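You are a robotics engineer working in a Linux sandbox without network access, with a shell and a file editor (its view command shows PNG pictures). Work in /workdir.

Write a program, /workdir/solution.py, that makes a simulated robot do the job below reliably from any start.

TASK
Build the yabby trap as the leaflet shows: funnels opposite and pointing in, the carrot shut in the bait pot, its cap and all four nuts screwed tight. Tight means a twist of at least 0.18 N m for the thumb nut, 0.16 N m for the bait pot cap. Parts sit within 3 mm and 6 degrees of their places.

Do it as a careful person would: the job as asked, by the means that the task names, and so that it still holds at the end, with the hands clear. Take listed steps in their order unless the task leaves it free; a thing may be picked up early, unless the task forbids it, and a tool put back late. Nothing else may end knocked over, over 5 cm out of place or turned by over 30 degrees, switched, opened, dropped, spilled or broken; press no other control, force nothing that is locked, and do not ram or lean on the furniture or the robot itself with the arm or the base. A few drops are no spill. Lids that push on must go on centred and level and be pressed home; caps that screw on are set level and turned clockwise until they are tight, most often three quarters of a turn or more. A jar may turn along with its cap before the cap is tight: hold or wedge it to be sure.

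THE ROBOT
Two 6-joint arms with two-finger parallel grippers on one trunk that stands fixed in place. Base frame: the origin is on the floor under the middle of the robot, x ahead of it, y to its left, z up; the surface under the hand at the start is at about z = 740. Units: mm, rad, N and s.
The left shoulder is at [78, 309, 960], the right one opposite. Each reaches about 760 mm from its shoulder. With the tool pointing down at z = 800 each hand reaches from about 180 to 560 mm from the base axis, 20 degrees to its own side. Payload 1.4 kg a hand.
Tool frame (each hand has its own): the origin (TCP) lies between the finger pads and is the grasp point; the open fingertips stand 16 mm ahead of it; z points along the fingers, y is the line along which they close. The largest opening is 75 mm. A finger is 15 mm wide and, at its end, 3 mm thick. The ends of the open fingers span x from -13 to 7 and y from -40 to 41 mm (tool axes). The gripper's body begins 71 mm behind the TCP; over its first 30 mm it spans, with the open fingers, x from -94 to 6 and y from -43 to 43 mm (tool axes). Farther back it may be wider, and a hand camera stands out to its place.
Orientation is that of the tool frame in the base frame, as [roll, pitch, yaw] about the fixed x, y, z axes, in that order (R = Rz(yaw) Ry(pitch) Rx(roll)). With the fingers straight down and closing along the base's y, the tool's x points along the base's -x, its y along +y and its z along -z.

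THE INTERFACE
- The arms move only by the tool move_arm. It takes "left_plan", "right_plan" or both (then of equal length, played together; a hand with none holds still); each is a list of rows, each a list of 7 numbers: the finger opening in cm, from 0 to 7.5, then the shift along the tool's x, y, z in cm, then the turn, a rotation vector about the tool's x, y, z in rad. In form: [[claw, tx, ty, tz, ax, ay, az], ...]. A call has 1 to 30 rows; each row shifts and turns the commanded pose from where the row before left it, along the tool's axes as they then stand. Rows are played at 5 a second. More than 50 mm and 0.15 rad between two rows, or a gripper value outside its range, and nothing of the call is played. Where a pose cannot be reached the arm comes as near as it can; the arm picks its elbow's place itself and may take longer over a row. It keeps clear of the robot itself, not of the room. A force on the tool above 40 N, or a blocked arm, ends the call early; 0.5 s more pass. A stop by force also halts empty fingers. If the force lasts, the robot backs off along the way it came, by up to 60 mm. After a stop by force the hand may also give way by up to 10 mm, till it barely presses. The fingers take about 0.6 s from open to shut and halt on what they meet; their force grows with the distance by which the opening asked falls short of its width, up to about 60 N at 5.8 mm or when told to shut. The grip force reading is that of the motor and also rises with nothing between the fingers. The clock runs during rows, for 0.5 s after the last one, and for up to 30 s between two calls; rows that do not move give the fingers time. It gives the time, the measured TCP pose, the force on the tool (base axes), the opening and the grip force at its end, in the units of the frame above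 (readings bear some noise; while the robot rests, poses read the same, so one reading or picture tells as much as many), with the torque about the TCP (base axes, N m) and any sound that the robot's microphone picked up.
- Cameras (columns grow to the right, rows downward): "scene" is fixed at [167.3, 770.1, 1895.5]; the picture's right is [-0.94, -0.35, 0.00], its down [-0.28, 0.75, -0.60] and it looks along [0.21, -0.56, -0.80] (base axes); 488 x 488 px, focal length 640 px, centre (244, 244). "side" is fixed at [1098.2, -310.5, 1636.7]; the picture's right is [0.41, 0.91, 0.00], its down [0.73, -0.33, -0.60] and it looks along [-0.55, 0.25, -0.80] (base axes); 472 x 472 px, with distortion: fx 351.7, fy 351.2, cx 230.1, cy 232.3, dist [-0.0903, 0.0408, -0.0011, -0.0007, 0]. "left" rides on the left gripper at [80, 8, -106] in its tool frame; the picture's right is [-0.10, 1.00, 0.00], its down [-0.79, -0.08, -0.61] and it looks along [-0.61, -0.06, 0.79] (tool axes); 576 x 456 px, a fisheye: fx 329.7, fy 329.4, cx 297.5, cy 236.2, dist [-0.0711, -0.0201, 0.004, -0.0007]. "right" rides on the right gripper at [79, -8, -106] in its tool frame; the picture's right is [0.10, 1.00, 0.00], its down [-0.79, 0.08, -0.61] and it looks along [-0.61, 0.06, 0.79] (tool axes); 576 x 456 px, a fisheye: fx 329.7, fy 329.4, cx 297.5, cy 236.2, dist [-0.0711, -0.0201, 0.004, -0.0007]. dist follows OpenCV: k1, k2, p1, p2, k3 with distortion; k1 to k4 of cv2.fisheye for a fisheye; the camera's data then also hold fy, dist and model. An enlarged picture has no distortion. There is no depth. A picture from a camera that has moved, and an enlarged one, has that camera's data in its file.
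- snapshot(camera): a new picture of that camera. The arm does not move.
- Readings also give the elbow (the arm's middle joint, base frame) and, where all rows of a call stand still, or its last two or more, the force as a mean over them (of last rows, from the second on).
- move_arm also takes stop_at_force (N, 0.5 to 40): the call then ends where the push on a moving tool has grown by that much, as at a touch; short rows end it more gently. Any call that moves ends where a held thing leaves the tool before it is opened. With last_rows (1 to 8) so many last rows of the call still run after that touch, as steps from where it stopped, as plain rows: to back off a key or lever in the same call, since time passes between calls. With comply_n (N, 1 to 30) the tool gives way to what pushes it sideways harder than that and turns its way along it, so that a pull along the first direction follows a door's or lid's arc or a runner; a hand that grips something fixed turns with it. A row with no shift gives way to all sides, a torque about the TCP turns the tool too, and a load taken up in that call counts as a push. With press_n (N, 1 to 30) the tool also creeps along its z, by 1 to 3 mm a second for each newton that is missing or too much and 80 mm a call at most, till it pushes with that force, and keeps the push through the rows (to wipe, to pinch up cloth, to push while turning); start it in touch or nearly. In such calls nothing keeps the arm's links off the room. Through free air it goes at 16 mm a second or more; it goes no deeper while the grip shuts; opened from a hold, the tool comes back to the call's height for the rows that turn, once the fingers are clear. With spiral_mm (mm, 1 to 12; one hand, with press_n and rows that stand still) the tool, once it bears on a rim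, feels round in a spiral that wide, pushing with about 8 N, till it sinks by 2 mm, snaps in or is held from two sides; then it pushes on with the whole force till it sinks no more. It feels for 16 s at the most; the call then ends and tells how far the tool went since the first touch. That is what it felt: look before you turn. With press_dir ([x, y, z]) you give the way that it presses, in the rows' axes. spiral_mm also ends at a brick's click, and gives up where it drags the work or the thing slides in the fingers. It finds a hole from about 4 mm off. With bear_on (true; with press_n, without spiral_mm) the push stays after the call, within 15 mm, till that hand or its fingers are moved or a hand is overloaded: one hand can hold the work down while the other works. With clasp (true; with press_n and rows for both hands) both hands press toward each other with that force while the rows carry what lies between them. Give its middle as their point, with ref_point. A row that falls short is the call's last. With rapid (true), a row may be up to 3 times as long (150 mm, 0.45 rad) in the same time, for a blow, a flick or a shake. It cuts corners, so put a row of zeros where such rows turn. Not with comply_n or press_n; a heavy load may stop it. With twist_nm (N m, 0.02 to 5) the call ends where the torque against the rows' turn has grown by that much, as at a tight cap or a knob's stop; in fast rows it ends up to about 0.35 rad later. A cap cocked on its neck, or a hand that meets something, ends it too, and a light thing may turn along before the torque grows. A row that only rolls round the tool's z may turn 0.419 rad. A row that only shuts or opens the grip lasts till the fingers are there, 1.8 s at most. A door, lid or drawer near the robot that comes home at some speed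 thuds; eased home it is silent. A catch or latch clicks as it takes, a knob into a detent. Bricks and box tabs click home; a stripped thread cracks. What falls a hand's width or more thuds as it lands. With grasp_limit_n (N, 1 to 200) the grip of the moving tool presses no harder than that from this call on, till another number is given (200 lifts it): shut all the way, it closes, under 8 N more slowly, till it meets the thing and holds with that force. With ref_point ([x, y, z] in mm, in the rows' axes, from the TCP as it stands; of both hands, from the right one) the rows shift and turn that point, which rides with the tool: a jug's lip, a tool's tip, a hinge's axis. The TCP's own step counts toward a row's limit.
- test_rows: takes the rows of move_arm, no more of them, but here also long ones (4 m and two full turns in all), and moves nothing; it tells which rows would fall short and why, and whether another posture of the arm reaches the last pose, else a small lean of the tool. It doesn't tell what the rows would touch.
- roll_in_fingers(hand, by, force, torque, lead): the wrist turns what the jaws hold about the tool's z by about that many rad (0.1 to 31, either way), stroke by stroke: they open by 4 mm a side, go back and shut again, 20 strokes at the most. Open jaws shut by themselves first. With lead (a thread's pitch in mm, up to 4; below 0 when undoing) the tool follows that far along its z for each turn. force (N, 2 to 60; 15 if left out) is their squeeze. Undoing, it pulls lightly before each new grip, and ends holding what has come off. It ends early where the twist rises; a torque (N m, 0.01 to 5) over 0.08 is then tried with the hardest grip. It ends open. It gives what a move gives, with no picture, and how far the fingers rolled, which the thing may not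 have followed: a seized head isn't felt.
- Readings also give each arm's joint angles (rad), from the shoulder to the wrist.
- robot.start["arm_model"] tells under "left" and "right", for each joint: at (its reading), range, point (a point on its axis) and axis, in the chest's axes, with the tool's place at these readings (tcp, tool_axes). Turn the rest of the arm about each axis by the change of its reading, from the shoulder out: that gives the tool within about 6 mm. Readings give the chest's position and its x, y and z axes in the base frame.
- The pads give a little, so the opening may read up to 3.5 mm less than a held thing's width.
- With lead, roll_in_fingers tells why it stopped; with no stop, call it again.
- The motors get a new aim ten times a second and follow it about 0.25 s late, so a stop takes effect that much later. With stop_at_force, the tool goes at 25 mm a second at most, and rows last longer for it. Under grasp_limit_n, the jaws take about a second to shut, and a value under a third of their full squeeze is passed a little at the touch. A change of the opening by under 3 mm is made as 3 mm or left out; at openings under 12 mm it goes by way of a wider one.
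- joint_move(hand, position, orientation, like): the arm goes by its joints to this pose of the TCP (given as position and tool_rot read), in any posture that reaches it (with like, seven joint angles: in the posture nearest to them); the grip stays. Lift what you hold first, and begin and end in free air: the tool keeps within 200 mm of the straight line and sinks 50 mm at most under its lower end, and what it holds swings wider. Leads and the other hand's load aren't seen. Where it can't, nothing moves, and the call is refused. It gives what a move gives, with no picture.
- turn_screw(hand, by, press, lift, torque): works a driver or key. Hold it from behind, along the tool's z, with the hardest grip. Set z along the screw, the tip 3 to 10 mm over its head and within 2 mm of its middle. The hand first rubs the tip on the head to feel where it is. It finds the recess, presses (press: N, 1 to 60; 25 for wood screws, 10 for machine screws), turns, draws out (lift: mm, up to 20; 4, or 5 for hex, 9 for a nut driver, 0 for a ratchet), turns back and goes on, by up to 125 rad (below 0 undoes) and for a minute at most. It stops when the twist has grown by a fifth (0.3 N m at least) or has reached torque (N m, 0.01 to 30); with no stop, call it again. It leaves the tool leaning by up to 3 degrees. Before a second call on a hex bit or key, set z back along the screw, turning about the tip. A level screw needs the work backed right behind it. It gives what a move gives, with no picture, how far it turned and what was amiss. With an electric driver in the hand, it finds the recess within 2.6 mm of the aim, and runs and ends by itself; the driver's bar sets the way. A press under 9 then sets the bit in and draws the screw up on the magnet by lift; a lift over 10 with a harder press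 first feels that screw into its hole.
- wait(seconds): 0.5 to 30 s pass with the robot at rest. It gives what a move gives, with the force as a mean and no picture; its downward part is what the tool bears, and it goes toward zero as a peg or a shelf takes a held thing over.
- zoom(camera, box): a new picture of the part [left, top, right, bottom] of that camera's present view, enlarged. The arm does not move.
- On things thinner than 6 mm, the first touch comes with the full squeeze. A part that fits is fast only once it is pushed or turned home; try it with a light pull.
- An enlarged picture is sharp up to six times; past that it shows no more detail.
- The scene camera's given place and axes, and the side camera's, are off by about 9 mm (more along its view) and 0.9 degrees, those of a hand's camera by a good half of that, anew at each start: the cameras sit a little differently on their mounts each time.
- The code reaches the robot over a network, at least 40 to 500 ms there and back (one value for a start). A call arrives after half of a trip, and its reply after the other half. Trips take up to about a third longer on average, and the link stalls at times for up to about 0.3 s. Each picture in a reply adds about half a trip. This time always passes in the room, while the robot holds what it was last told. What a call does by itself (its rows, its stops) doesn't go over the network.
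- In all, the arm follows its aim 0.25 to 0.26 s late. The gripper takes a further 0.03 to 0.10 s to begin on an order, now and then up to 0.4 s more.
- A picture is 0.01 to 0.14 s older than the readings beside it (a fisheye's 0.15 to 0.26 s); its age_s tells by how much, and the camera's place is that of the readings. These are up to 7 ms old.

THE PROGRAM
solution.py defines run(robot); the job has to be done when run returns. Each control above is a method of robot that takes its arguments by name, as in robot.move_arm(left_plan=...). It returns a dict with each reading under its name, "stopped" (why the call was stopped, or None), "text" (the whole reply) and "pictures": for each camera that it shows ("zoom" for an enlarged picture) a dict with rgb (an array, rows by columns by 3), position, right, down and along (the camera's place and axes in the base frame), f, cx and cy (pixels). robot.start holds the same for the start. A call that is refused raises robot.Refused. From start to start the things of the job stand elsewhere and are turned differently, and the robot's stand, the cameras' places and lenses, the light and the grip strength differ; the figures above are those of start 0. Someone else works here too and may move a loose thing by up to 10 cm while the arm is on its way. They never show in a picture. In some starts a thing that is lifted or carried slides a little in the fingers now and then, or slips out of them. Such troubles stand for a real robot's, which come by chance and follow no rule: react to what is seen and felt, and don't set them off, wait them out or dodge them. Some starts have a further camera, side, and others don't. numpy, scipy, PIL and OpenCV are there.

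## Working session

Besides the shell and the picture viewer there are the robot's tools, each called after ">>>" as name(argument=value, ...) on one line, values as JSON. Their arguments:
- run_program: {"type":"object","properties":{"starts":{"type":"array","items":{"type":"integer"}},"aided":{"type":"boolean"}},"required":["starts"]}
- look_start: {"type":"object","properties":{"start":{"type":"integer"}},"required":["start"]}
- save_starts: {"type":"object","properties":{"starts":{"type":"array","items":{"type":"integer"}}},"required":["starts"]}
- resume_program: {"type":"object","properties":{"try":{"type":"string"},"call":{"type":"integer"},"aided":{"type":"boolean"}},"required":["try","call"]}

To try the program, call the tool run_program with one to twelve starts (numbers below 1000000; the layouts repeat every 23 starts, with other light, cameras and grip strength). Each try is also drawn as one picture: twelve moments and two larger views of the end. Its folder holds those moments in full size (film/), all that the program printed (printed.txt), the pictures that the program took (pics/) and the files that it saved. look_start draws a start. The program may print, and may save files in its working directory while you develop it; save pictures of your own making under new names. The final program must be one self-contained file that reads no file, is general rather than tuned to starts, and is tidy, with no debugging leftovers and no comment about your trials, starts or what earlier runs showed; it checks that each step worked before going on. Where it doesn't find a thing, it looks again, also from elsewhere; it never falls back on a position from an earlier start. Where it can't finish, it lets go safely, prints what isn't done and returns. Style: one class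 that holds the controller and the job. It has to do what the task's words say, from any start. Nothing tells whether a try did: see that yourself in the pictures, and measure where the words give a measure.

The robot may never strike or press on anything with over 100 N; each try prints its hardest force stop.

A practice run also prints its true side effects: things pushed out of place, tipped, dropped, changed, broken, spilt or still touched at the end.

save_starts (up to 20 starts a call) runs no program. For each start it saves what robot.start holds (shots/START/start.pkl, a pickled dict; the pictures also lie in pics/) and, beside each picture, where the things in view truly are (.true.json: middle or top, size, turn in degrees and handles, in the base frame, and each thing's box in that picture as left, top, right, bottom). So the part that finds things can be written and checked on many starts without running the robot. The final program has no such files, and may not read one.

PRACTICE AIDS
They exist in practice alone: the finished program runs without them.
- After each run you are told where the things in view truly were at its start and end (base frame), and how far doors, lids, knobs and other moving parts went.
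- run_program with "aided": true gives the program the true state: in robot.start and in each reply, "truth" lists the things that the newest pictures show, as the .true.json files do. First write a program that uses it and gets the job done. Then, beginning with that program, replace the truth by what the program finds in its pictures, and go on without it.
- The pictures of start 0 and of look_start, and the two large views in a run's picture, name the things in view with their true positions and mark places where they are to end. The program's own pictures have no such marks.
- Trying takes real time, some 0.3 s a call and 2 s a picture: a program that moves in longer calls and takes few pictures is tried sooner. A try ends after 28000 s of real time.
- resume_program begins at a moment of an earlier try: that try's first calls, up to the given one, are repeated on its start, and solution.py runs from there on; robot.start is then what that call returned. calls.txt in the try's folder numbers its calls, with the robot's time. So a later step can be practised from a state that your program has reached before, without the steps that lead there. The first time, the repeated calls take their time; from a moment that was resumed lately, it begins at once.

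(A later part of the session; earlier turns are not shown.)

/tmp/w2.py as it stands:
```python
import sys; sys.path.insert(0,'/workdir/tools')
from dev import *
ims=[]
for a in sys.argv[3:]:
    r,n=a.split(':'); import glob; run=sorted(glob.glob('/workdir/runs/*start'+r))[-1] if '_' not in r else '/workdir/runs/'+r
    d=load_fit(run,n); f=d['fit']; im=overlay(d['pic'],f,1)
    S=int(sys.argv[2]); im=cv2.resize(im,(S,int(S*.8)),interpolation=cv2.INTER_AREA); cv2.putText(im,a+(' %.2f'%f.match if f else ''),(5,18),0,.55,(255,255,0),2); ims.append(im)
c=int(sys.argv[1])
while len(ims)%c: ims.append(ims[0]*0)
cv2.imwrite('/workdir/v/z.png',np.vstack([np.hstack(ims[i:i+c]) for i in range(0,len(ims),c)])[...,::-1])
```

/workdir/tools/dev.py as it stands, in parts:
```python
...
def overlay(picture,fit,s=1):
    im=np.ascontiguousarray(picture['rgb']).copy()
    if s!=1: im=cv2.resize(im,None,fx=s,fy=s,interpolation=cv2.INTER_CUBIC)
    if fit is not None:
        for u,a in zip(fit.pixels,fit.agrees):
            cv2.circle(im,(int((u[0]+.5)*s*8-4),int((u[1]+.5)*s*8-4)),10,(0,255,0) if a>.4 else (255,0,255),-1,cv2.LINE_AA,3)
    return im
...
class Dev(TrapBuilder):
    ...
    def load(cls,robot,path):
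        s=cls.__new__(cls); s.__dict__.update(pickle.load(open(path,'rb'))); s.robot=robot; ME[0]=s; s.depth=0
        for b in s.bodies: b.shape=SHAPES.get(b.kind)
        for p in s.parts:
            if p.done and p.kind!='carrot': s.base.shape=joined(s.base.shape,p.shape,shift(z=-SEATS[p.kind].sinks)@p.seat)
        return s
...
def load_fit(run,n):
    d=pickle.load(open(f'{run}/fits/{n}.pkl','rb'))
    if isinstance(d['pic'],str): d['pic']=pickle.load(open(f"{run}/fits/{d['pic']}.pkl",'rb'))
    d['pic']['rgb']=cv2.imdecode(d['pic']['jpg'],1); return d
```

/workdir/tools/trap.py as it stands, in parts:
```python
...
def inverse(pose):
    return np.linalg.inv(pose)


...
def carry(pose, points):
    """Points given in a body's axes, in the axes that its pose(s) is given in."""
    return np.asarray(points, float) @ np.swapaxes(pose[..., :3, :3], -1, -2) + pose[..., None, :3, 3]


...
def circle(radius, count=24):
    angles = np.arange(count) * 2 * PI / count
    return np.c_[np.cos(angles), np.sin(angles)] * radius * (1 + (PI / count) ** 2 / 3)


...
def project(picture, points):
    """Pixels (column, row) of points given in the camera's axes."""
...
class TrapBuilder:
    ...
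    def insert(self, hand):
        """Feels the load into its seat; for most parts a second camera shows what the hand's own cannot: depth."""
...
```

View /workdir/v/z.png

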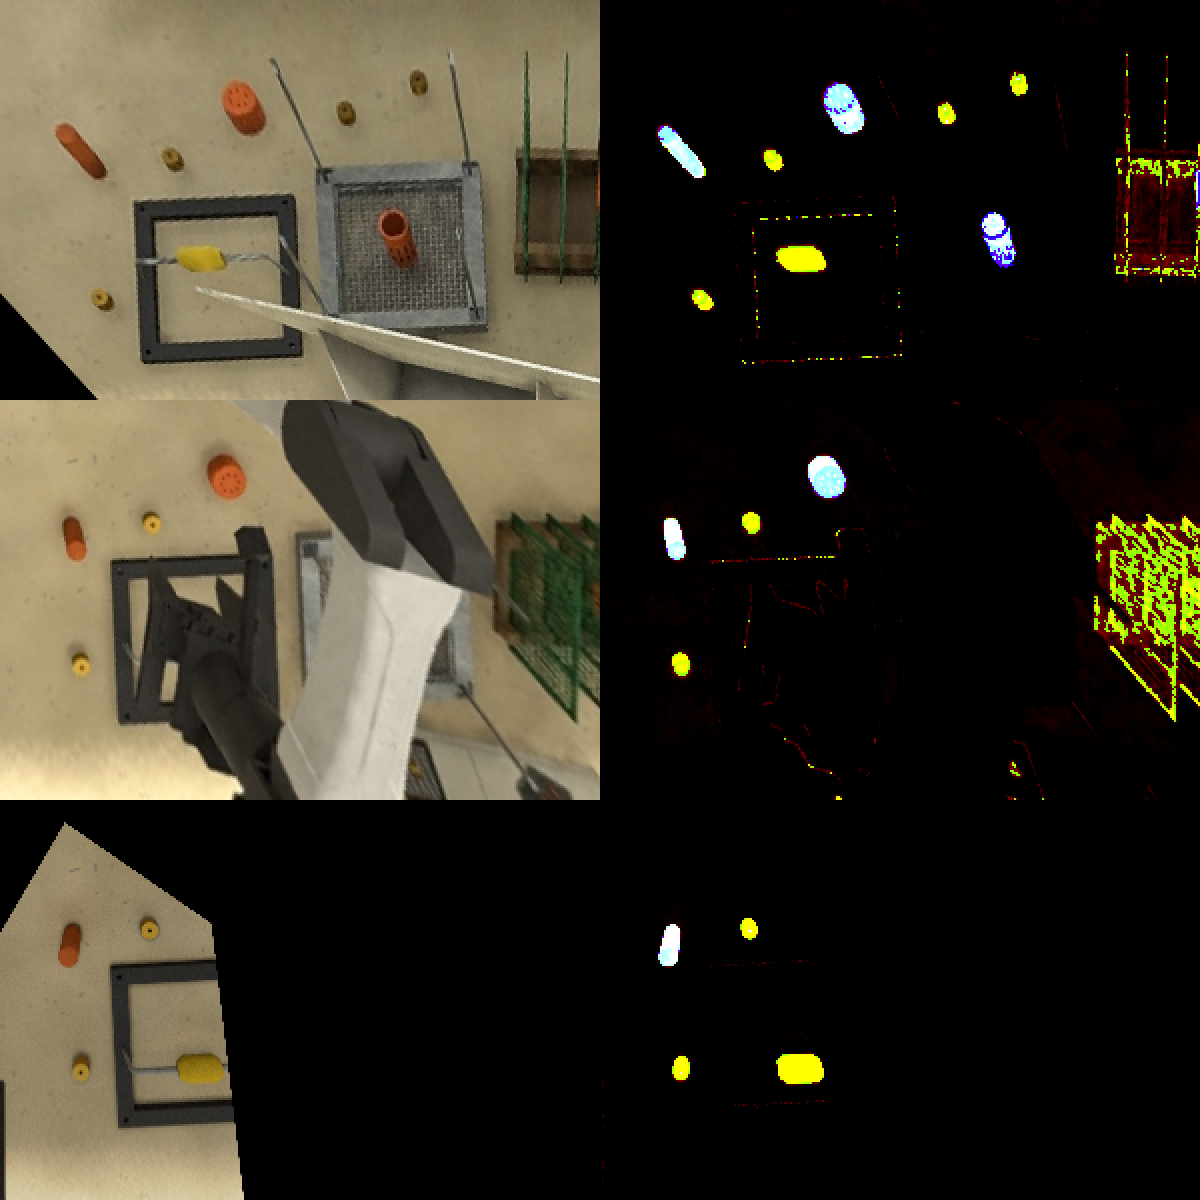

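```bash
cd /workdir; grep -n "mount rim" runs/043_start334/log.txt; awk '/> mount rim/{f=1} /> mount nut/{f=0} f' runs/043_start334/log.txt | grep -v "fit .* \(scene\|side\) \(nut\|post\|cap\|carrot\)" | cut -c1-190 | sed -n 1,140p; grep -n "proof(" src/*.py
```

```text
1756: 639  969  > mount rim
1797: 657  995  > mount rim
1833: 667 1009  > mount rim
 639  969  > mount rim
 639  969   > fetch rim
 639  969    > recheck
 641  969     fit 904 scene base match 0.74 level 0.73 n 182 surprise 0.6 stout 0.1 move [-0.   0.   0.  -0.1 -0.1  0.1]
 641  969     fit 905 side base match 0.58 level 0.66 n 106 surprise 1.2 stout -0.6 move [ 0.  -0.   0.1 -0.1 -0.3 -0.3]
 641  969     fit 906 scene rim match 0.97 level 0.96 n 78 surprise 3.3 stout 0.0 move [ 0.   0.  -0.1  1.3  0.4  0.6]
 641  969     fit 907 side rim match 0.99 level 0.97 n 74 surprise 0.4 stout 0.1 move [-0.   0.   0.  -0.2 -0.1 -0.2]
 641  969     > search
 641  969    > take rim@630,-247 choice(right tilt 30 at [ 3.6 -0.  44.3] goal P(328 9 862 y-178 t0) cost 0.82)
 641  969     > go right P(597 -250 836 y-177 t30) P(612 -249 810 y-177 t30) P(627 -248 784 y-177 t30) P(627 -248 814 y-177 t30)
 644  979     fit 916 right rim match 0.95 level 0.94 n 185 surprise 2.1 stout 0.2 move [ 0.1  0.  -0.2  1.1  1.3  0.4]
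 647  983     fit 917 right rim match 0.62 level 0.62 n 175 surprise 4.5 stout 0.5 move [-0.  -0.1 -0.4  0.9 -0.8 -2. ]
 647  983     fit 918 right rim match 0.63 level 0.62 n 174 surprise 2.7 stout 0.6 move [-0.  -0.1 -0.5  0.5 -0.9 -2.1]
 647  983     fit 919 right rim match 0.86 level 0.86 n 179 surprise 3.0 stout 0.6 move [  0.   -0.1  -0.5 -13.1  -0.8  -2.1]
 650  986     fit 920 right rim match 0.58 level 0.57 n 175 surprise 3.6 stout 0.5 move [-0.  -0.1 -0.4  0.7 -0.3 -1.4]
 650  986     fit 921 right rim match 0.58 level 0.57 n 175 surprise 2.2 stout 0.5 move [-0.  -0.1 -0.6 -0.6 -0.3 -1.5]
 650  986     fit 922 right rim match 0.86 level 0.86 n 172 surprise 3.2 stout 0.5 move [ -0.   -0.   -0.6 -14.8  -0.2  -1.5]
 653  991     grip 0 r tcp [ 666.3 -245.8  801.1] lag [  0  81  15  43 -11   0] F [-3.7, -0.6, 11.4] T [-0.07, 0.16, -0.05] gap 0.0 44.3
 653  991     > lose rim@657,-246 was missed by the fingers
 653  991     < lose the rim was missed by the fingers 
 653  991    < take SETBACK the rim was missed by the fingers
 653  991   < fetch SETBACK the rim was missed by the fingers
 653  991  < mount SETBACK the rim was missed by the fingers
 653  991  > recover
 654  993   grip 48 r tcp [ 670.6 -241.5  801.4] lag [-8 72 29 55  2  5] F [-5.5, 1.3, 8.0] T [-0.21, 0.09, -0.1] gap 48.5 0.1
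 655  995   > search
 655  995    > look scene
 656  995     fit 923 scene base match 0.75 level 0.74 n 182 surprise 0.5 stout 0.0 move [-0.   0.   0.  -0.1 -0.1  0.1]
 656  995     > confirm scene rim@657,-246 [676.50 -260.50 776.00] 1.57 0.00
 657  995      fit 924 scene rim match 0.99 level 0.98 n 246 surprise 3.0 stout 0.7 move [-0.   0.  12.9  6.3 -1.7  0.7]
 657  995      fit 925 scene rim match 0.99 level 0.98 n 244 surprise 2.1 stout 0.7 move [-0.   0.1  1.4  5.8 -2.9  0.7]
 657  995      fit 926 scene rim match 0.99 level 0.99 n 243 surprise 2.7 stout 0.7 move [  0.    0.1 -10.    5.1  -4.    0.7]
 657  995     < confirm True 
 657  995  > mount rim
 657  995   > fetch rim
 657  995    > recheck
 659  995     fit 927 scene base match 0.75 level 0.73 n 185 surprise 0.4 stout -0.1 move [-0.  0.  0.  0.  0.  0.]
 659  995     fit 928 side base match 0.71 level 0.71 n 157 surprise 1.0 stout -0.4 move [ 0.  -0.   0.1 -0.  -0.2 -0.3]
 659  995     fit 929 scene rim match 0.99 level 0.98 n 82 surprise 0.2 stout 0.1 move [-0.   0.  -0.   0.1 -0.   0. ]
 659  995     fit 930 side rim match 0.96 level 0.94 n 44 surprise 2.2 stout 0.1 move [-0.   0.   0.1  0.7 -1.1 -0.1]
 659  995     > search
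 659  995    > take rim@678,-254 choice(right tilt 31 at [ 0.6  4.5 43.8] goal P(328 9 862 y-178 t0) cost 1.30)
 659  995     > go right P(645 -245 835 y86 t31) P(660 -250 809 y86 t31) P(674 -254 784 y86 t31) P(674 -254 814 y86 t31)
 661 1002     fit 939 right rim match 0.90 level 0.90 n 187 surprise 2.8 stout 0.0 move [-0.2  0.1 -0.3 -1.7 -1.6  0.9]
 664 1006     fit 940 right rim match 0.33 level 0.33 n 163 surprise 0.8 stout 0.2 move [ 0.  -0.  -0.1 -0.2  0.1 -0.1] LOW
 664 1006     fit 941 right rim match 0.35 level 0.35 n 164 surprise 1.1 stout 0.4 move [ 0.  -0.1 -0.2 -1.1 -0.4 -0.5] LOW
 664 1006     fit 942 right rim match 0.57 level 0.57 n 173 surprise 3.2 stout 1.4 move [  0.   -0.1  -0.7  -3.  -12.7  -1.6]
 664 1006     > lose rim@679,-255 is not where it was
 664 1006     < lose the rim is not where it was 
 664 1006    < take SETBACK the rim is not where it was
 664 1006   < fetch SETBACK the rim is not where it was
 664 1006  < mount SETBACK the rim is not where it was
 664 1006  > recover
 665 1009   > search
 665 1009    > look scene
 666 1009     fit 943 scene base match 0.75 level 0.73 n 185 surprise 0.4 stout 0.1 move [-0.  0.  0. -0. -0.  0.]
 666 1009     > confirm scene rim@679,-255 [715.50 -260.50 776.00] 1.57 0.00
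 667 1009      fit 944 scene rim match 0.99 level 0.99 n 251 surprise 2.6 stout 0.6 move [ 0.   0.  12.3  4.7 -3.1  0.3]
 667 1009      fit 945 scene rim match 0.99 level 0.99 n 253 surprise 1.4 stout 0.6 move [-0.   0.   0.8  4.  -4.   0.3]
 667 1009      fit 946 scene rim match 0.99 level 0.99 n 250 surprise 2.4 stout 0.6 move [  0.    0.  -10.6   3.1  -4.7   0.4]
 667 1009     < confirm True 
 667 1009  > mount rim
 667 1009   > fetch rim
 667 1009    > recheck
 669 1009     fit 947 scene base match 0.75 level 0.73 n 185 surprise 0.4 stout 0.0 move [-0.  0.  0.  0.  0.  0.]
 669 1009     fit 948 side base match 0.72 level 0.72 n 161 surprise 1.0 stout -0.5 move [ 0.  -0.   0.1  0.  -0.2 -0.3]
 669 1009     fit 949 scene rim match 0.99 level 0.98 n 86 surprise 0.1 stout 0.0 move [-0.  0.  0.  0. -0.  0.]
 669 1009     fit 950 side rim match 0.97 level 0.95 n 40 surprise 1.9 stout 0.0 move [-0.   0.   0.1  0.6 -1.  -0.2]
 669 1009     > search
 669 1009    > take rim@719,-256 choice(right tilt 41 at [ 0.6  5.8 42.9] goal P(328 9 862 y-178 t0) cost 1.73)
 669 1009     > go right P(675 -246 828 y84 t41) P(694 -251 806 y84 t41) P(713 -256 783 y84 t41) P(713 -256 813 y84 t41)
 671 1012     fit 959 right rim match 0.92 level 0.92 n 171 surprise 1.9 stout 0.1 move [-0.   0.  -0.2 -0.8 -0.9 -0.1]
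 674 1016     fit 960 right rim match 0.60 level 0.59 n 160 surprise 4.7 stout 0.3 move [-0.2 -0.1  0.2 -0.3 -2.3  0.5]
 674 1016     fit 961 right rim match 0.81 level 0.81 n 162 surprise 2.6 stout 0.7 move [-0.1  0.  -0.1 -0.9 -3.9 -0. ]
 677 1019     fit 962 right rim match 0.82 level 0.82 n 160 surprise 1.1 stout 0.7 move [ 0.1 -0.   0.   0.2 -0.1 -0.3]
 680 1022     grip 0 r tcp [ 718.3 -256.7  781.3] lag [ 3  4 -3 10  4  0] F [-5.7, -0.3, -0.3] T [0.02, -0.29, 0.02] gap 25.2 56.8
 681 1024   < fetch rim@715,-257 
 681 1024   > insert right
 681 1024    > go right P(327 4 949 y175 t41) P(327 4 924 y175 t41) P(327 4 904 y175 t41)
 682 1030    > view left [rim@328,7 base@327,9] [327.7   9.  882.2] [200 450] [P(327 4 924 y175 t41) P(327 4 904 y175 t41)]
 683 1034    < view True 
 683 1034    > aim_at right P(328 9 894 y-178 t0) [left]
 684 1034     fit 963 left base match 0.65 level 0.65 n 370 surprise 1.5 stout -0.5 move [-0.   0.   0.1 -0.7 -0.   0.1]
 684 1034     fit 964 left base match 0.66 level 0.66 n 358 surprise 1.1 stout -0.6 move [-0.   0.   0.2 -0.8  0.1  0.1]
 684 1034     fit 965 left base match 0.66 level 0.66 n 363 surprise 0.8 stout -0.6 move [-0.   0.   0.2 -0.7  0.   0. ]
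 684 1034     fit 966 left rim match 0.82 level 0.82 n 216 surprise 0.7 stout 0.3 move [ 0.3  0.   0.3 -0.3  0.4  0.6]
 685 1034     fit 967 left base match 0.69 level 0.67 n 178 surprise 2.8 stout 0.5 move [ 0.   0.   0.1 -0.4  0.2  0. ]
 685 1034     fit 968 left rim match 0.77 level 0.76 n 186 surprise 3.1 stout 1.7 move [ 0.1  0.1  0.2  0.3  0.1 -0.1]
 686 1034     fit 969 left base match 0.83 level 0.76 n 194 surprise 2.7 stout 0.0 move [-0.  -0.1  0.1  0.1  0.1  0.2]
 686 1034     fit 970 left rim match 0.88 level 0.88 n 175 surprise 1.7 stout 1.2 move [-0.1 -0.  -0.1 -0.1 -0.1  0.1]
 687 1034     fit 971 left base match 0.62 level 0.63 n 249 surprise 3.3 stout -0.4 move [-0.  -0.  -0.   0.2  0.5  0.2]
 687 1034     fit 972 left rim match 0.85 level 0.85 n 104 surprise 1.8 stout 0.6 move [-0.1  0.  -0.  -0.   0.1  0.1]
 688 1034     fit 973 left base match 0.67 level 0.70 n 178 surprise 3.4 stout -0.7 move [ 0.   0.  -0.   0.1 -0.4 -0.2]
 688 1034     fit 974 left rim match 0.82 level 0.82 n 56 surprise 1.3 stout 0.5 move [-0.  -0.  -0.  -0.1  0.1 -0. ]
 688 1034    < aim_at True 
 689 1037    > aim_at right P(327 9 882 y-178 t0) [left right]
 690 1037     fit 975 left base match 0.63 level 0.63 n 305 surprise 1.4 stout -1.0 move [-0.   0.   0.   0.3  0.  -0.1]
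 690 1037     fit 976 left base match 0.62 level 0.61 n 300 surprise 1.2 stout -1.0 move [-0.   0.   0.   0.3 -0.  -0.1]
 690 1037     fit 977 left base match 0.64 level 0.64 n 303 surprise 1.2 stout -1.0 move [-0.   0.   0.   0.3  0.  -0.1]
 690 1037     fit 978 left rim match 0.80 level 0.80 n 220 surprise 0.5 stout 0.3 move [ 0.   0.  -0.1 -0.2 -0.1  0. ]
 691 1037     fit 979 left base match 0.86 level 0.74 n 68 surprise 2.1 stout 0.4 move [-0.   0.  -0.1 -0.2 -0.1  0.1]
 691 1037     fit 980 left rim match 0.73 level 0.73 n 196 surprise 3.1 stout 1.6 move [ 0.2  0.1  0.2  0.3  0.1 -0.1]
 692 1037     fit 981 left base match 0.86 level 0.74 n 157 surprise 1.5 stout 0.0 move [ 0.   0.   0.1 -0.   0.1 -0. ]
 692 1037     fit 982 left rim match 0.88 level 0.87 n 186 surprise 2.0 stout 1.1 move [-0.1 -0.  -0.1 -0.1 -0.1  0.1]
 693 1037     fit 983 left base match 0.66 level 0.67 n 235 surprise 3.0 stout -0.4 move [-0.   0.  -0.   0.1  0.5  0.1]
 693 1037     fit 984 left rim match 0.92 level 0.91 n 102 surprise 1.1 stout 0.5 move [-0.   0.  -0.  -0.   0.   0.1]
 694 1037     fit 985 left base match 0.62 level 0.61 n 152 surprise 3.8 stout -0.8 move [ 0.   0.  -0.   0.2 -0.4 -0.1]
 694 1037     fit 986 left rim match 0.82 level 0.81 n 57 surprise 0.7 stout 0.3 move [-0.  -0.  -0.  -0.   0.1 -0. ]
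 695 1037     fit 987 right base match 0.51 level 0.50 n 238 surprise 1.4 stout 0.0 move [ 0.   0.  -0.1  0.6  0.1 -0.2]
 695 1037     fit 988 right base match 0.52 level 0.51 n 239 surprise 1.2 stout 0.1 move [ 0.   0.  -0.2  0.8  0.2 -0.4]
 695 1037     fit 989 right base match 0.52 level 0.50 n 234 surprise 1.1 stout 0.1 move [ 0.   0.1 -0.3  0.7  0.2 -0.4]
 695 1037     fit 990 right rim match 0.81 level 0.80 n 159 surprise 4.5 stout 0.2 move [-0.3 -0.2 -0.1  0.1 -0.3  0.7]
 696 1037     fit 991 right base match 0.52 level 0.50 n 235 surprise 0.9 stout -0.2 move [ 0.   0.   0.   0.   0.  -0.1]
 696 1037     fit 992 right rim match 0.81 level 0.80 n 157 surprise 2.5 stout 0.3 move [-0.1 -0.1 -0.1 -0.  -0.1  0.1]
 697 1037     fit 993 right base match 0.78 level 0.65 n 41 surprise 1.3 stout -1.1 move [-0.  0.  0.  0.  0. -0.]
 697 1037     fit 994 right rim match 0.90 level 0.90 n 264 surprise 1.0 stout 0.3 move [ 0.  0. -0. -0.  0.  0.]
 698 1037     fit 995 right base match 0.84 level 0.90 n 66 surprise 2.6 stout 2.0 move [ 0.  -0.1  0.   0.   0.   0.1]
 698 1037     fit 996 right rim match 0.94 level 0.94 n 212 surprise 3.3 stout 1.8 move [-0.1 -0.  -0.   0.  -0.1  0.2]
 699 1037     fit 997 right base match 0.94 level 0.97 n 83 surprise 2.4 stout 0.3 move [ 0.  -0.1  0.1 -0.1 -0.1  0.1]
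 699 1037     fit 998 right rim match 0.87 level 0.86 n 217 surprise 4.3 stout 1.2 move [-0.1 -0.   0.   0.5 -0.1  0.2]
 699 1037    < aim_at True 
 699 1037    > rock_in right P(328 9 882 y-178 t0) [left]
 700 1042     pushed miss [-0.4 -0.6 -2.6] r tcp [326.7   3.6 918.7] lag [ -4  -1   1 -33 -26   4] F [-0.1, -0.1, -0.3] T [-0.04, -0.02, 0.0] gap 25.2 56.8
 700 1042     > wiggle right P(328 9 882 y-178 t0) 0 0.00
 701 1044      pushed miss [-1.6 -1.1 -3.9] r tcp [325.5   3.1 914.8] lag [ 0 -9 -5  0 -9  1] F [3.5, 2.4, -1.5] T [-0.02, 0.06, 0.09] gap 25.2 57.0
 701 1044     < wiggle [-1.9 -1.2 -7.2 -1.9 -1.6 -8.2 -1.5 -1.6 -9.9 -1.5 -1.1 -8.9] 
 701 1044     > aim_at right P(328 9 882 y-178 t0) [left]
 702 1044      fit 999 left base match 0.61 level 0.59 n 246 surprise 1.2 stout -0.4 move [ 0.   0.  -0.1 -0.4 -0.1 -0. ]
 702 1044      fit 1000 left base match 0.61 level 0.60 n 249 surprise 0.7 stout -0.4 move [ 0.   0.  -0.1 -0.4 -0.1 -0. ]
 702 1044      fit 1001 left base match 0.61 level 0.58 n 247 surprise 0.6 stout -0.4 move [ 0.   0.  -0.1 -0.5 -0.2 -0. ]
 702 1044      fit 1002 left rim match 0.73 level 0.72 n 216 surprise 1.7 stout 0.5 move [-0.  -0.  -0.  -0.1  0.2 -0.8]
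 703 1044      fit 1003 left base match 0.79 level 0.78 n 96 surprise 2.5 stout 0.3 move [ 0.  -0.  -0.1 -0.3  0.2 -0. ]
 703 1044      fit 1004 left rim match 0.81 level 0.81 n 202 surprise 3.1 stout 1.3 move [ 0.3  0.1  0.2  0.1  0.2 -0.2]
 704 1044      fit 1005 left base match 0.85 level 0.66 n 103 surprise 1.0 stout 0.1 move [-0.   0.   0.   0.1  0.1  0. ]
 704 1044      fit 1006 left rim match 0.76 level 0.75 n 167 surprise 2.2 stout 1.3 move [-0.1 -0.1 -0.1 -0.1 -0.1  0.1]
 705 1044      fit 1007 left base match 0.58 level 0.57 n 174 surprise 2.5 stout 0.1 move [-0.   0.  -0.   0.1  0.4  0.1]
 705 1044      fit 1008 left rim match 0.79 level 0.79 n 98 surprise 2.0 stout 1.4 move [-0.   0.  -0.1 -0.   0.   0.1]
 706 1044      fit 1009 left base match 0.66 level 0.59 n 129 surprise 2.9 stout -1.0 move [ 0.   0.  -0.   0.2 -0.3 -0.1]
 706 1044      fit 1010 left rim match 0.63 level 0.62 n 62 surprise 1.3 stout 0.7 move [-0.  -0.   0.  -0.1  0.1 -0. ]
 706 1044     < aim_at True 
src/b_vision.py:237:def proof(fit, kind, lying=False):
src/d_find.py:47:            trials.append((proof(fit, part.kind, tilt > 0) - 0.03 * (posture[1] - tilt), posture, fit))
src/f_fit.py:264:            trials.append((proof(self.match(picture, part), part.kind), turn))
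```

```bash
cd /workdir; sed -n 658,668p runs/043_start334/calls.txt | cut -c1-700; python3 /tmp/w2.py 3 520 043_start334:939 043_start334:940 043_start334:944 043_start334:959 043_start334:960 043_start334:962
```

```text
658 996.4 s snapshot
659 996.6 s snapshot
660 1002.1 s move_arm
661 1002.2 s snapshot
662 1004.5 s move_arm
663 1005.5 s move_arm
664 1005.6 s snapshot
665 1008.6 s move_arm
666 1008.7 s snapshot
667 1009.0 s zoom
668 1009.7 s snapshot
```

View /workdir/v/z.png

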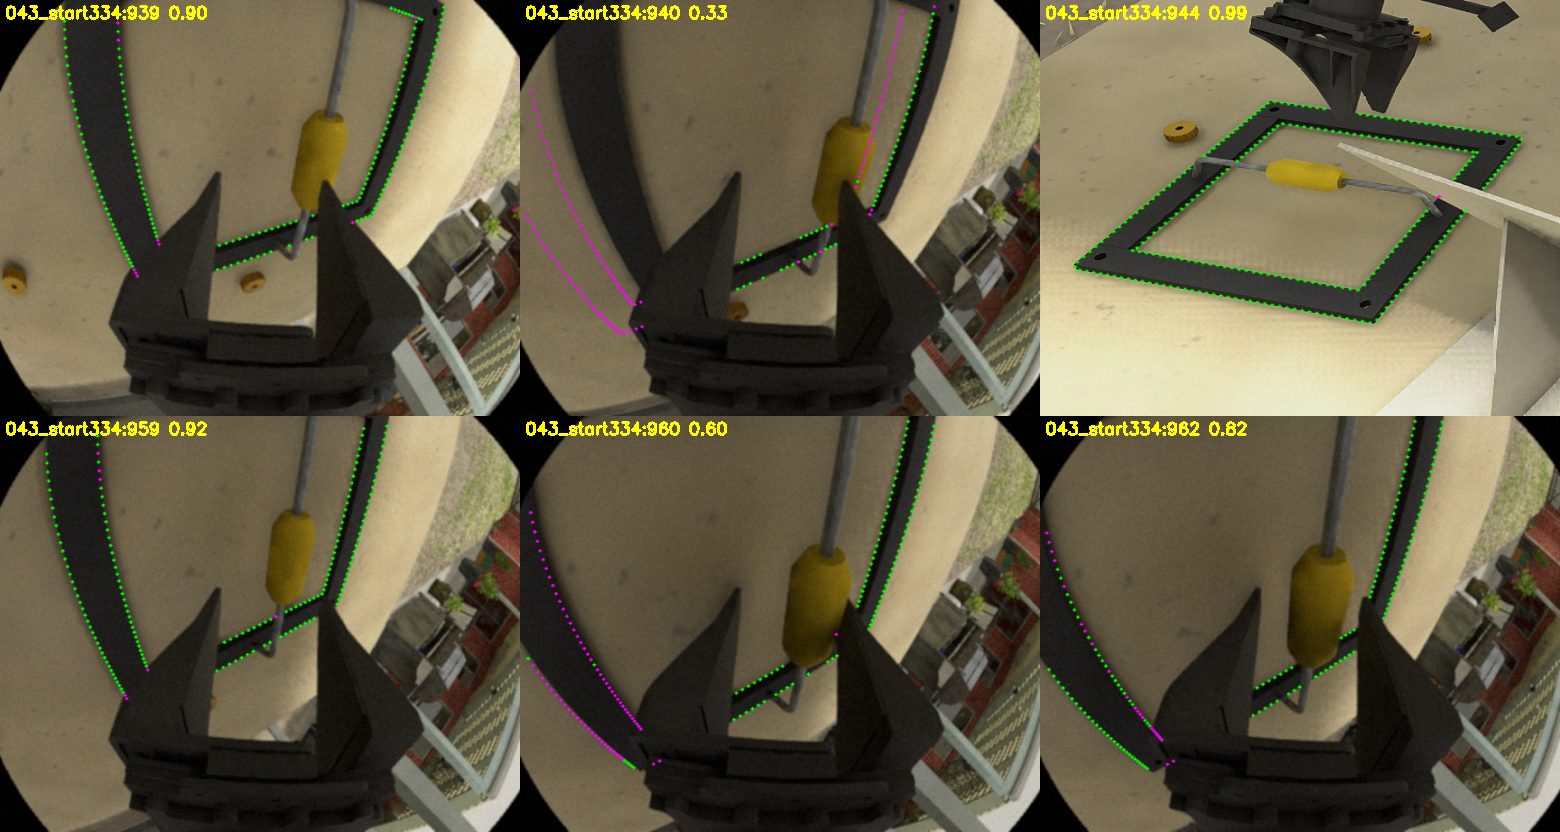

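```bash
cd /workdir; sed -n '/def play/,/def room_check/p' src/c_core.py
```

```text
    def play(self, hand, aims, **options):
        """Commands a series of joint angles, one a row; gives the reason if it was stopped."""
        arm = self.arms[hand]
        aims = np.clip(aims, LOWEST - [0, 0, 0.1, 0, 0, 0], HIGHEST)
        fine = [arm.aim]
        for aim in aims:
            step = twist(inverse(links(hand, fine[-1])[6]) @ links(hand, aim)[6])
            count = int(max(length(step[:3]) / 0.13, length(step[3:]) / 44) / (3 if options.get("rapid") else 1)) + 1
            fine += list(np.linspace(fine[-1], aim, count + 1)[1:])
        poses = links(hand, fine)[6]
        steps = [twist(step) for step in inverse(poses[:-1]) @ poses[1:]]
        rows = [[float(value) for value in (arm.claw / 10, *step[3:] / 10, *step[:3])] for step in steps]
        for first in range(0, len(rows), 30):
            stopped = self.call("move_arm", **{hand + "_plan": rows[first:first + 30]}, **options)
            arm.aim, arm.drift = fine[min(first + 30, len(rows))], arm.drift + min(len(rows) - first, 30)
            short = re.search(r"row (\d+): ([^;]*); short by ([\d.]+) mm and ([\d.]+) rad", self.reply["text"])
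            if stopped:
                arm.aim, arm.drift = arm.joints.copy(), np.inf
            elif short:
                row, stopped = first + int(short[1]), short[2]
                turn, way = length(steps[row - 1].reshape(2, 3))
                part = min((float(short[3]) + 100 * float(short[4])) / (way + 100 * turn + 0.1), 1)
                arm.aim, arm.drift = fine[row] + part * (fine[row - 1] - fine[row]), np.inf
            self.check_load(hand, stopped)
            if stopped:
                return stopped
        return None

    def get_in_step(self, hand):
        """After a stop or many rows, gives the arm its aim as a whole pose, so that both sides agree on it again."""
        arm = self.arms[hand]
        if arm.drift > 500:
            aim = links(hand, arm.aim)[6]
            angles = [math.atan2(aim[2, 1], aim[2, 2]), -math.asin(aim[2, 0]), heading(aim)]
            with contextlib.suppress(self.robot.Refused):
                if not self.call("joint_move", hand=hand, position=aim[:3, 3].tolist(), orientation=angles,
                                 like=self.reply[hand + "_joint angles"]):
                    arm.drift = 0

    def giving(self, hand, joints, force, point):
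        """How far the joints give way when a point of the tool presses with a force."""
        frames = links(hand, joints)
        rates = point_rates(joint_twists(hand, frames), carry(frames[6], [point])[..., 0, :])
        return (np.asarray(force, float)[..., None] * rates).sum(-2) / STIFFNESS

    def holding(self, hand, joints):
        """How far the aim has to lie ahead of joints that stand still with their load."""
        arm = self.arms[hand]
        if arm.load is None:
            return arm.sag
        centre = carry(arm.load.local, [arm.load.shape.balls[:, :3].mean(0)])[0]
        return arm.sag + self.giving(hand, joints, (0, 0, arm.load.shape.weight), centre)

    def follow(self, hand, path, rest=1, free=True, push=0.0, **options):
        """Follows true joint angles, commanding ahead by the joints' friction, the load and a push."""
        arm, path = self.arms[hand], np.array(path)
        ways, way, turned = [], np.zeros(6), self.true_joints(hand)
        for joints in path:
            moving = np.abs(joints - turned) > 0.002
            way, turned = np.where(moving, np.sign(joints - turned), way), np.where(moving, joints, turned)
            ways.append(way)
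        ways = np.array(ways)
        path = path - self.joint_errors(hand, path, np.where(ways == 0, arm.way, ways))
        aims = path + ways * FRICTION_LAG + self.holding(hand, path) + push
        last_turn = np.array([np.r_[0, np.flatnonzero(column != column[-1])][-1] for column in ways.T])
        far = np.abs(path[-1] - np.vstack([arm.joints, path[1:]])[last_turn, range(6)]) > 0.02
        stopped = self.play(hand, np.vstack([aims] + [aims[-1]] * rest), **options)
        if not stopped:
            arm.way = np.where(far, way, arm.way)
            if free:
                arm.sag = arm.sag + 0.3 * far * np.clip(path[-1] - arm.joints, -0.03, 0.03)
        return stopped

    def reach(self, hand, tool):
        """True joint angles for tool pose(s), and their distance from the limits."""
        return solve(hand, inverse(self.stand(hand)) @ tool @ inverse(self.arms[hand].tool.local))

    def slide(self, hand, goal, step=12.0, **options):
        """Moves the tool on a straight line, and slowly at its end."""
        start = self.tool(hand)
        way = twist(inverse(start) @ goal)
        steps = int(1.5 * max(length(way[3:]), length(way[:3]) * 200) / step) + 1
        return self.follow(hand, self.reach(hand, between(start, goal, steps, 1.7))[0], **options)

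    def grip(self, hand, claw, rows=2, **options):
        self.arms[hand].claw = claw
        return self.play(hand, [self.arms[hand].aim] * rows, **options)

    def room_check(self, hand, leave_out=(), gap=None, grasping=False):
```

```bash
cd /workdir; cat > /tmp/r2.py <<'E'
import sys; sys.path.insert(0,'/workdir/tools')
from dev import *
ims=[]
for a in sys.argv[1:]:
    r,n=a.split(':'); d=load_fit('/workdir/runs/'+r,n); pic=d['pic']; f=d['fit']
    im=overlay(pic,f,1)
    pts=np.array([(x,13*c,36+13*s) for x in (-28,28) for c,s in circle(1.0)]+[(x,0,36) for x in range(-108,109,4)])
    for u in project(pic,carry(f.pose,pts)): cv2.circle(im,(int(u[0]),int(u[1])),1,(255,0,0),-1)
    ims.append(cv2.resize(im,(520,416)))
    st=pickle.load(open('/workdir/runs/'+r+'/s639.pkl','rb'))
    cam=st['cameras']['right'].local
    print(a,'grip in tool axes',carry(cam@f.pose,[(0,0,36)]), 'tool',(d['camera']@inverse(cam))[:3,3], 'reading', pic['position'])
while len(ims)%3: ims.append(ims[0]*0)
cv2.imwrite('/workdir/v/z.png',np.vstack([np.hstack(ims[i:i+3]) for i in range(0,len(ims),3)])[...,::-1])
E
python3 /tmp/r2.py 043_start334:939 043_start334:959 043_start334:962; sed -n '/def room_check/,$p' src/c_core.py
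```

```text
043_start334:939 grip in tool axes [[-0.8 28.1 47.6]] tool [ 634.3 -248.   806.2] reading [ 589.9 -146.8  895.9]
043_start334:959 grip in tool axes [[ 1.9 12.1 65.9]] tool [ 670.  -248.4  819.4] reading [ 609.3 -148.   900.2]
043_start334:962 grip in tool axes [[0.2 3.1 7.5]] tool [ 716.5 -256.2  779.1] reading [ 654.3 -154.1  860. ]
    def room_check(self, hand, leave_out=(), gap=None, grasping=False):
        """A function that gives the room round the arm and its load for joint angles.

        For grasping, only the arm counts; the other will be out of the way, and the table may come near.
        The robot itself keeps the hand, as it reckons its place and as if it were wide open, off the trunk.
        """
        arm, other = self.arms[hand], OTHER[hand]
        gap = arm.gap if gap is None else gap
        load = np.zeros((0, 4))
        if arm.load is not None and not grasping:
            load = carry_balls(arm.load.local, arm.load.shape.balls)
        fine = carry_balls(arm.tool.local, np.vstack([hand_balls(hand, gap), load]))
        rough = np.vstack([rough_hand_balls(hand, gap), load[::4]])
        solids = self.solids([*leave_out, arm.load]) + [LAYER] * bool(self.missing())
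        neighbour = self.balls(other, self.true_joints(other), rough_hand_balls(other, self.arms[other].gap))

        def room(joints):
            own = self.balls(hand, joints, fine)
            height = (own[..., 2] - own[..., 3]).min(-1) - TABLE
            if grasping:
                reckoned = links(hand, joints - self.joint_errors(hand, joints, 0.0))[6]
                off_trunk = room_between(TRUNK, carry_balls(reckoned, hand_balls(hand, 75)), 50.0) - 5
                return np.min([room_between(solids, own), 8 * (height - 1.5), off_trunk], 0)
            return np.min([room_between(solids, own), height, room_to_balls(neighbour, self.balls(hand, joints, rough))], 0)
        return room

    def route(self, hand, goal):
        """Corners of a free way in joint space (a lazily checked road map), or None."""
        room, ends = self.room_check(hand), np.array([self.true_joints(hand), goal])
        at_ends = room(ends)
        if at_ends[1] < -8:
            return None

        def free(start, end, wanted):
            points = np.linspace(start, end, int(length((end - start) * LEVERS) / 16) + 3)
            needed = (at_ends - 1 + wanted ** 2 / 6000 * length((points[:, None] - ends) * LEVERS)).min(1)
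            return (room(points) >= np.minimum(needed, wanted)).all()

        def tighten(corners):
            for part, k in itertools.product((0.5, 0.5, 0.3), range(1, len(corners) - 1)):
                nearer = corners[k] + part * ((corners[k - 1] + corners[k + 1]) / 2 - corners[k])
                if free(corners[k - 1], nearer, 28) and free(nearer, corners[k + 1], 28):
                    corners[k] = nearer
            return corners

        for wanted in (28, 20, 12, 7):
            if free(*ends, wanted):
                return ends
            nodes = ends[0] + (ends[1] - ends[0]) * self.random.uniform(-0.2, 1.2, (90, 1)).clip(0, 1)
            lifted = shift(z=self.random.uniform(30, 190, 60)) @ links(hand, nodes[:60])[6]
            nodes[:60] = solve(hand, lifted)[0]
            scatter = self.random.normal([0, -0.2, 0, 0, 0, 0], [0.2, 0.25, 0.3, 0.35, 0.25, 0.3], (90, 6))
            nodes = (nodes + scatter * np.linspace(0, 1.1, 90)[:, None] ** 2).clip(LOWEST + 0.1, HIGHEST - 0.05)
            over_ends, margin = solve(hand, shift(z=[[60], [100]]) @ links(hand, ends)[6])
            nodes = np.vstack([nodes, over_ends[margin > 0.05]])
            nodes = np.vstack([ends, nodes[room(nodes) > wanted]])
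            cost, checked = length((nodes[:, None] - nodes) * LEVERS) ** 1.2 + 100, set()
            for _ in range(200):
                before, way = dijkstra(cost, indices=1, return_predecessors=True)[1], [0]
                while way[-1] > 1 or len(way) == 1:
                    way.append(before[way[-1]])
                if way[-1] < 0:
                    break
                for edge in set(zip(way, way[1:])) - checked:
                    if not free(*nodes[list(edge)], wanted):
                        cost[edge] = cost[edge[::-1]] = 0
                        break
                    checked.add(edge)
                else:
                    return tighten(nodes[way])
        return None

    def travel(self, hand, goal):
        """Moves the tool to a pose by a free way; tells whether there is one."""
        self.get_in_step(hand)
        joints, margin = self.reach(hand, goal)
        corners = self.route(hand, joints) if margin > 0 else None
        if corners is None:
            return False
        path = []
        for start, end in zip(corners, corners[1:]):
            tools = links(hand, np.linspace(start, end, 8))[6]
            way = np.sum([length(twist(step).reshape(2, 3)) for step in inverse(tools[:-1]) @ tools[1:]], 0)
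            parts = np.linspace(0, 1, int(max(way[0] / 0.1, way[1] / 30)) + 4)[1:]
            path += list(start + (end - start) * (parts - 0.11 * np.sin(2 * PI * parts))[:, None])
        if self.follow(hand, path) or length((self.tool(hand) - goal)[:3, 3]) > 35:
            self.arms[hand].aim, self.arms[hand].drift = self.arms[hand].joints.copy(), np.inf
            raise Setback(f"the {hand} arm was stopped on its way")
        return True

    def viewpoints(self, hand, target, distances):
        """Free tool poses, drawn at random, from which a hand's camera has a point in the clear part of its picture."""
        lows, highs = np.transpose([distances, (0.1, 1.35), (-2.6, 2.6), (-0.7, 0.7), (-0.4, 0.4), (0.15, 0.5)])
        distance, slope, bearing, roll, aside, ahead = self.random.uniform(lows, highs, (12000, 6)).T
        eyes = shift(*target) @ spin(2, bearing) @ spin(1, slope) @ shift(-distance) @ spin(0, roll) @ spin(2, aside)
        tools = eyes @ spin(1, ahead - PI / 2) @ DOWN @ shift(*-self.arms[hand].mount[:3, 3])
        joints, margin = self.reach(hand, tools)
        good = np.flatnonzero((margin > 0.1) & (np.abs(joints[:, 4] - PI / 2) < 0.8) & (out_from(hand, tools) < 480))[:400]
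        good = good[self.room_check(hand, gap=75)(joints[good]) > 20]
        return tools[good], joints[good]
```

View /workdir/v/z.png

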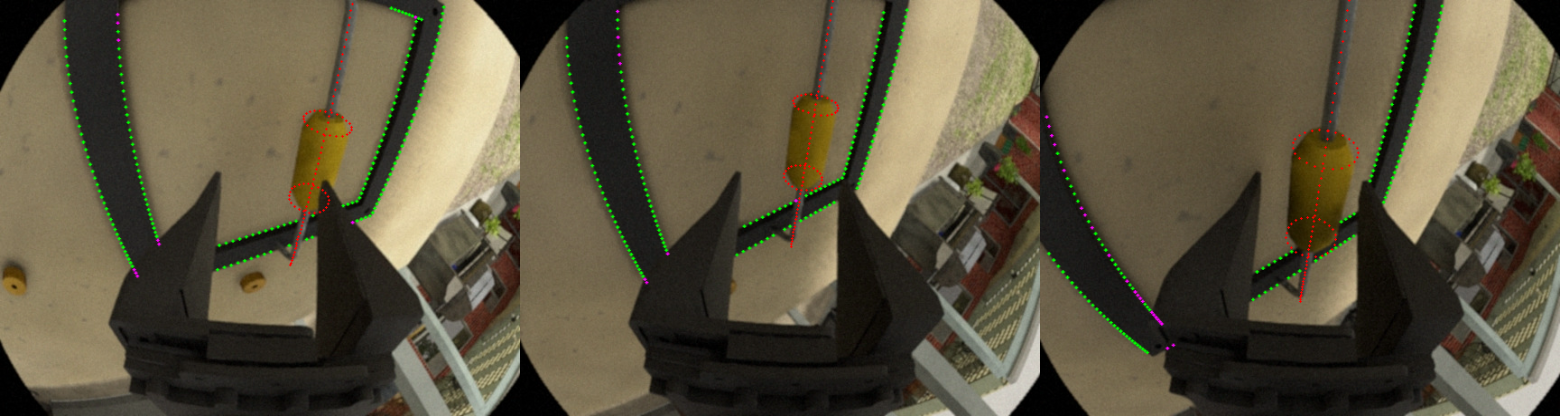

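```bash
cd /workdir; python3 - <<'E'
import re,glob,numpy as np
np.set_printoptions(precision=1,suppress=True,linewidth=200)
S=[]
for f in sorted(glob.glob('runs/04[123]_start*/log.txt')):
    v=[np.array(m.split(),float) for m in re.findall(r'sag \[([^\]]*)\]',open(f).read())]
    if v: v=np.array(v); S.append(v); print(f[5:17],v.min(0),v.max(0))
S=np.vstack(S); print(np.percentile(S,[0.5,5,50,95,99.5],axis=0))
E
grep -n "FRICTION_LAG\|STIFFNESS =\|sag" src/*.py | head -20
```

```text
041_start327 [ -4.7  -6.8 -12.   -3.9 -15.   -3. ] [ 7.   6.6  4.  11.1  0.4  2.3]
041_start328 [-2.7 -9.9 -4.8 -8.3 -2.6 -2.8] [6.9 3.6 9.9 3.3 2.5 5.6]
041_start329 [ -7.6 -10.4  -6.2  -3.6  -8.9  -9.7] [4.6 5.6 3.1 7.5 2.9 5.6]
041_start330 [ 0.5 -6.4 -1.8 -2.4 -0.1 -0.6] [4.1 1.  4.7 3.  2.5 2.1]
041_start331 [ 0.2  2.3 -1.1 -3.  -1.1 -0.9] [3.7 3.2 0.8 0.  1.6 2.1]
041_start345 [ -1.1  -7.4 -24.6  -7.2  -6.1  -4.1] [10.1  5.   4.9 11.7  3.9 12.3]
041_start346 [-1.8 -6.8 -5.3 -5.8 -2.3 -1.6] [4.6 3.1 6.7 3.6 1.7 6.8]
041_start348 [ -4.4  -8.6 -15.7  -2.9  -9.4  -2.4] [ 4.   4.8  2.6 14.7  4.3  5.8]
041_start349 [-3.6 -8.4 -3.7 -5.4 -2.1 -2.8] [ 5.7  7.5 11.   8.5  2.7 10. ]
041_start362 [ -4.4  -8.9  -6.2 -13.3  -2.   -6.3] [ 4.7  4.1 12.2  6.5  4.   7.2]
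041_start363 [-6.7 -8.2 -8.1 -5.2 -1.7 -4.5] [10.6  4.3  7.7  5.9  7.3 10.9]
041_start367 [ -3.6 -21.7 -33.2  -5.8  -3.4  -6.3] [18.4 12.4 10.6 28.7 18.3 16.3]
042_start299 [-0.1  1.6 -1.9 -3.6 -2.3 -1.8] [ 2.5  3.4  1.4 -0.   1.4  1.7]
042_start300 [-0.1  1.2 -3.4 -0.  -0.5 -0.4] [ 1.4  3.8 -1.   1.7  0.3  2.4]
042_start301 [-1.1 -3.2 -1.5 -4.7 -1.1 -2.4] [ 2.8  3.2  5.7 -0.1  1.4  1.6]
042_start303 [-0.7  0.3 -3.7 -1.5 -0.5 -4.5] [1.3 4.8 0.9 1.5 1.1 1.4]
042_start305 [-0.9 -1.7 -5.1 -4.2  0.1 -2.1] [1.5 5.6 2.6 1.7 0.9 2. ]
042_start307 [-2.6 -1.  -2.4 -3.1 -1.9 -1.3] [3.5 2.1 0.4 1.6 3.2 3.3]
042_start310 [-1.1 -0.  -4.2 -3.8 -1.6 -1.8] [0.8 5.1 0.3 1.8 0.7 0.2]
042_start311 [-2.5 -2.1 -2.5 -1.2 -1.2 -2. ] [1.5 4.9 2.3 1.7 1.4 0.3]
043_start332 [ -3.   -5.2 -11.3  -3.7  -3.5  -4.2] [1.8 5.4 3.5 6.8 1.6 2.5]
043_start333 [-3.4 -8.7 -5.3 -4.2 -3.2 -2.8] [3.  2.1 6.5 4.5 3.  3.1]
043_start334 [-1.7 -4.9 -5.  -3.3 -3.2 -1.3] [ 2.6  4.1  3.3 11.8  3.5  4.1]
043_start335 [-1.7 -6.7 -6.9 -8.5 -3.3 -1.8] [ 4.7  4.  14.9  4.9  3.   4.1]
043_start336 [-3.4 -4.4 -8.2 -4.3 -1.1 -4.3] [2.8 4.4 3.7 5.2 1.8 2.8]
043_start337 [-4.8 -5.1 -5.  -5.1 -4.6 -4.3] [6.6 5.4 4.5 4.6 3.4 8.9]
043_start338 [-4.1 -5.1 -9.6 -5.2 -2.4 -2.9] [7.2 4.6 6.6 5.4 4.9 7.9]
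043_start339 [ -3.8  -5.8 -10.3  -3.7  -4.2  -4.6] [ 1.6  2.4  5.4 10.3  4.5  3.8]
043_start340 [-2.8 -6.5 -7.9 -4.3 -3.  -3.5] [2.2 3.8 6.7 5.  3.  4. ]
043_start341 [-2.9 -5.3 -7.2 -5.2 -4.6 -2.6] [3.2 6.5 5.3 5.5 1.7 3.9]
043_start342 [-2.3 -7.2 -5.5 -4.4 -3.5 -3.8] [4.  2.3 9.5 6.8 3.9 2.8]
043_start343 [-4.1 -8.5 -8.  -4.2 -5.  -7.2] [ 4.4  7.5  8.3 10.8  4.7  5.5]
[[ -6.7 -10.1 -16.   -8.8  -8.9  -6.4]
 [ -2.9  -5.5  -6.7  -4.7  -3.9  -3.1]
 [  0.3  -0.7  -0.7  -0.3  -0.    0.4]
 [  4.7   3.9   5.3   7.2   3.8   5.2]
 [ 10.9   6.5  10.9  14.   12.1  11.7]]
src/a_geometry.py:108:STIFFNESS = np.array([80.0, 80.0, 80.0, 10.0, 10.0, 10.0]) * 1000
src/a_geometry.py:109:FRICTION_LAG = np.array([5.0, 10.5, 5.0, 5.0, 6.0, 5.5]) / 1000
src/c_core.py:33:                                  hold=None, way=np.zeros(6), sag=np.zeros(6), errors=JOINT_ERRORS.copy(),
src/c_core.py:331:            return arm.sag
src/c_core.py:333:        return arm.sag + self.giving(hand, joints, (0, 0, arm.load.shape.weight), centre)
src/c_core.py:345:        aims = path + ways * FRICTION_LAG + self.holding(hand, path) + push
src/c_core.py:352:                arm.sag = arm.sag + 0.3 * far * np.clip(path[-1] - arm.joints, -0.03, 0.03)
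```

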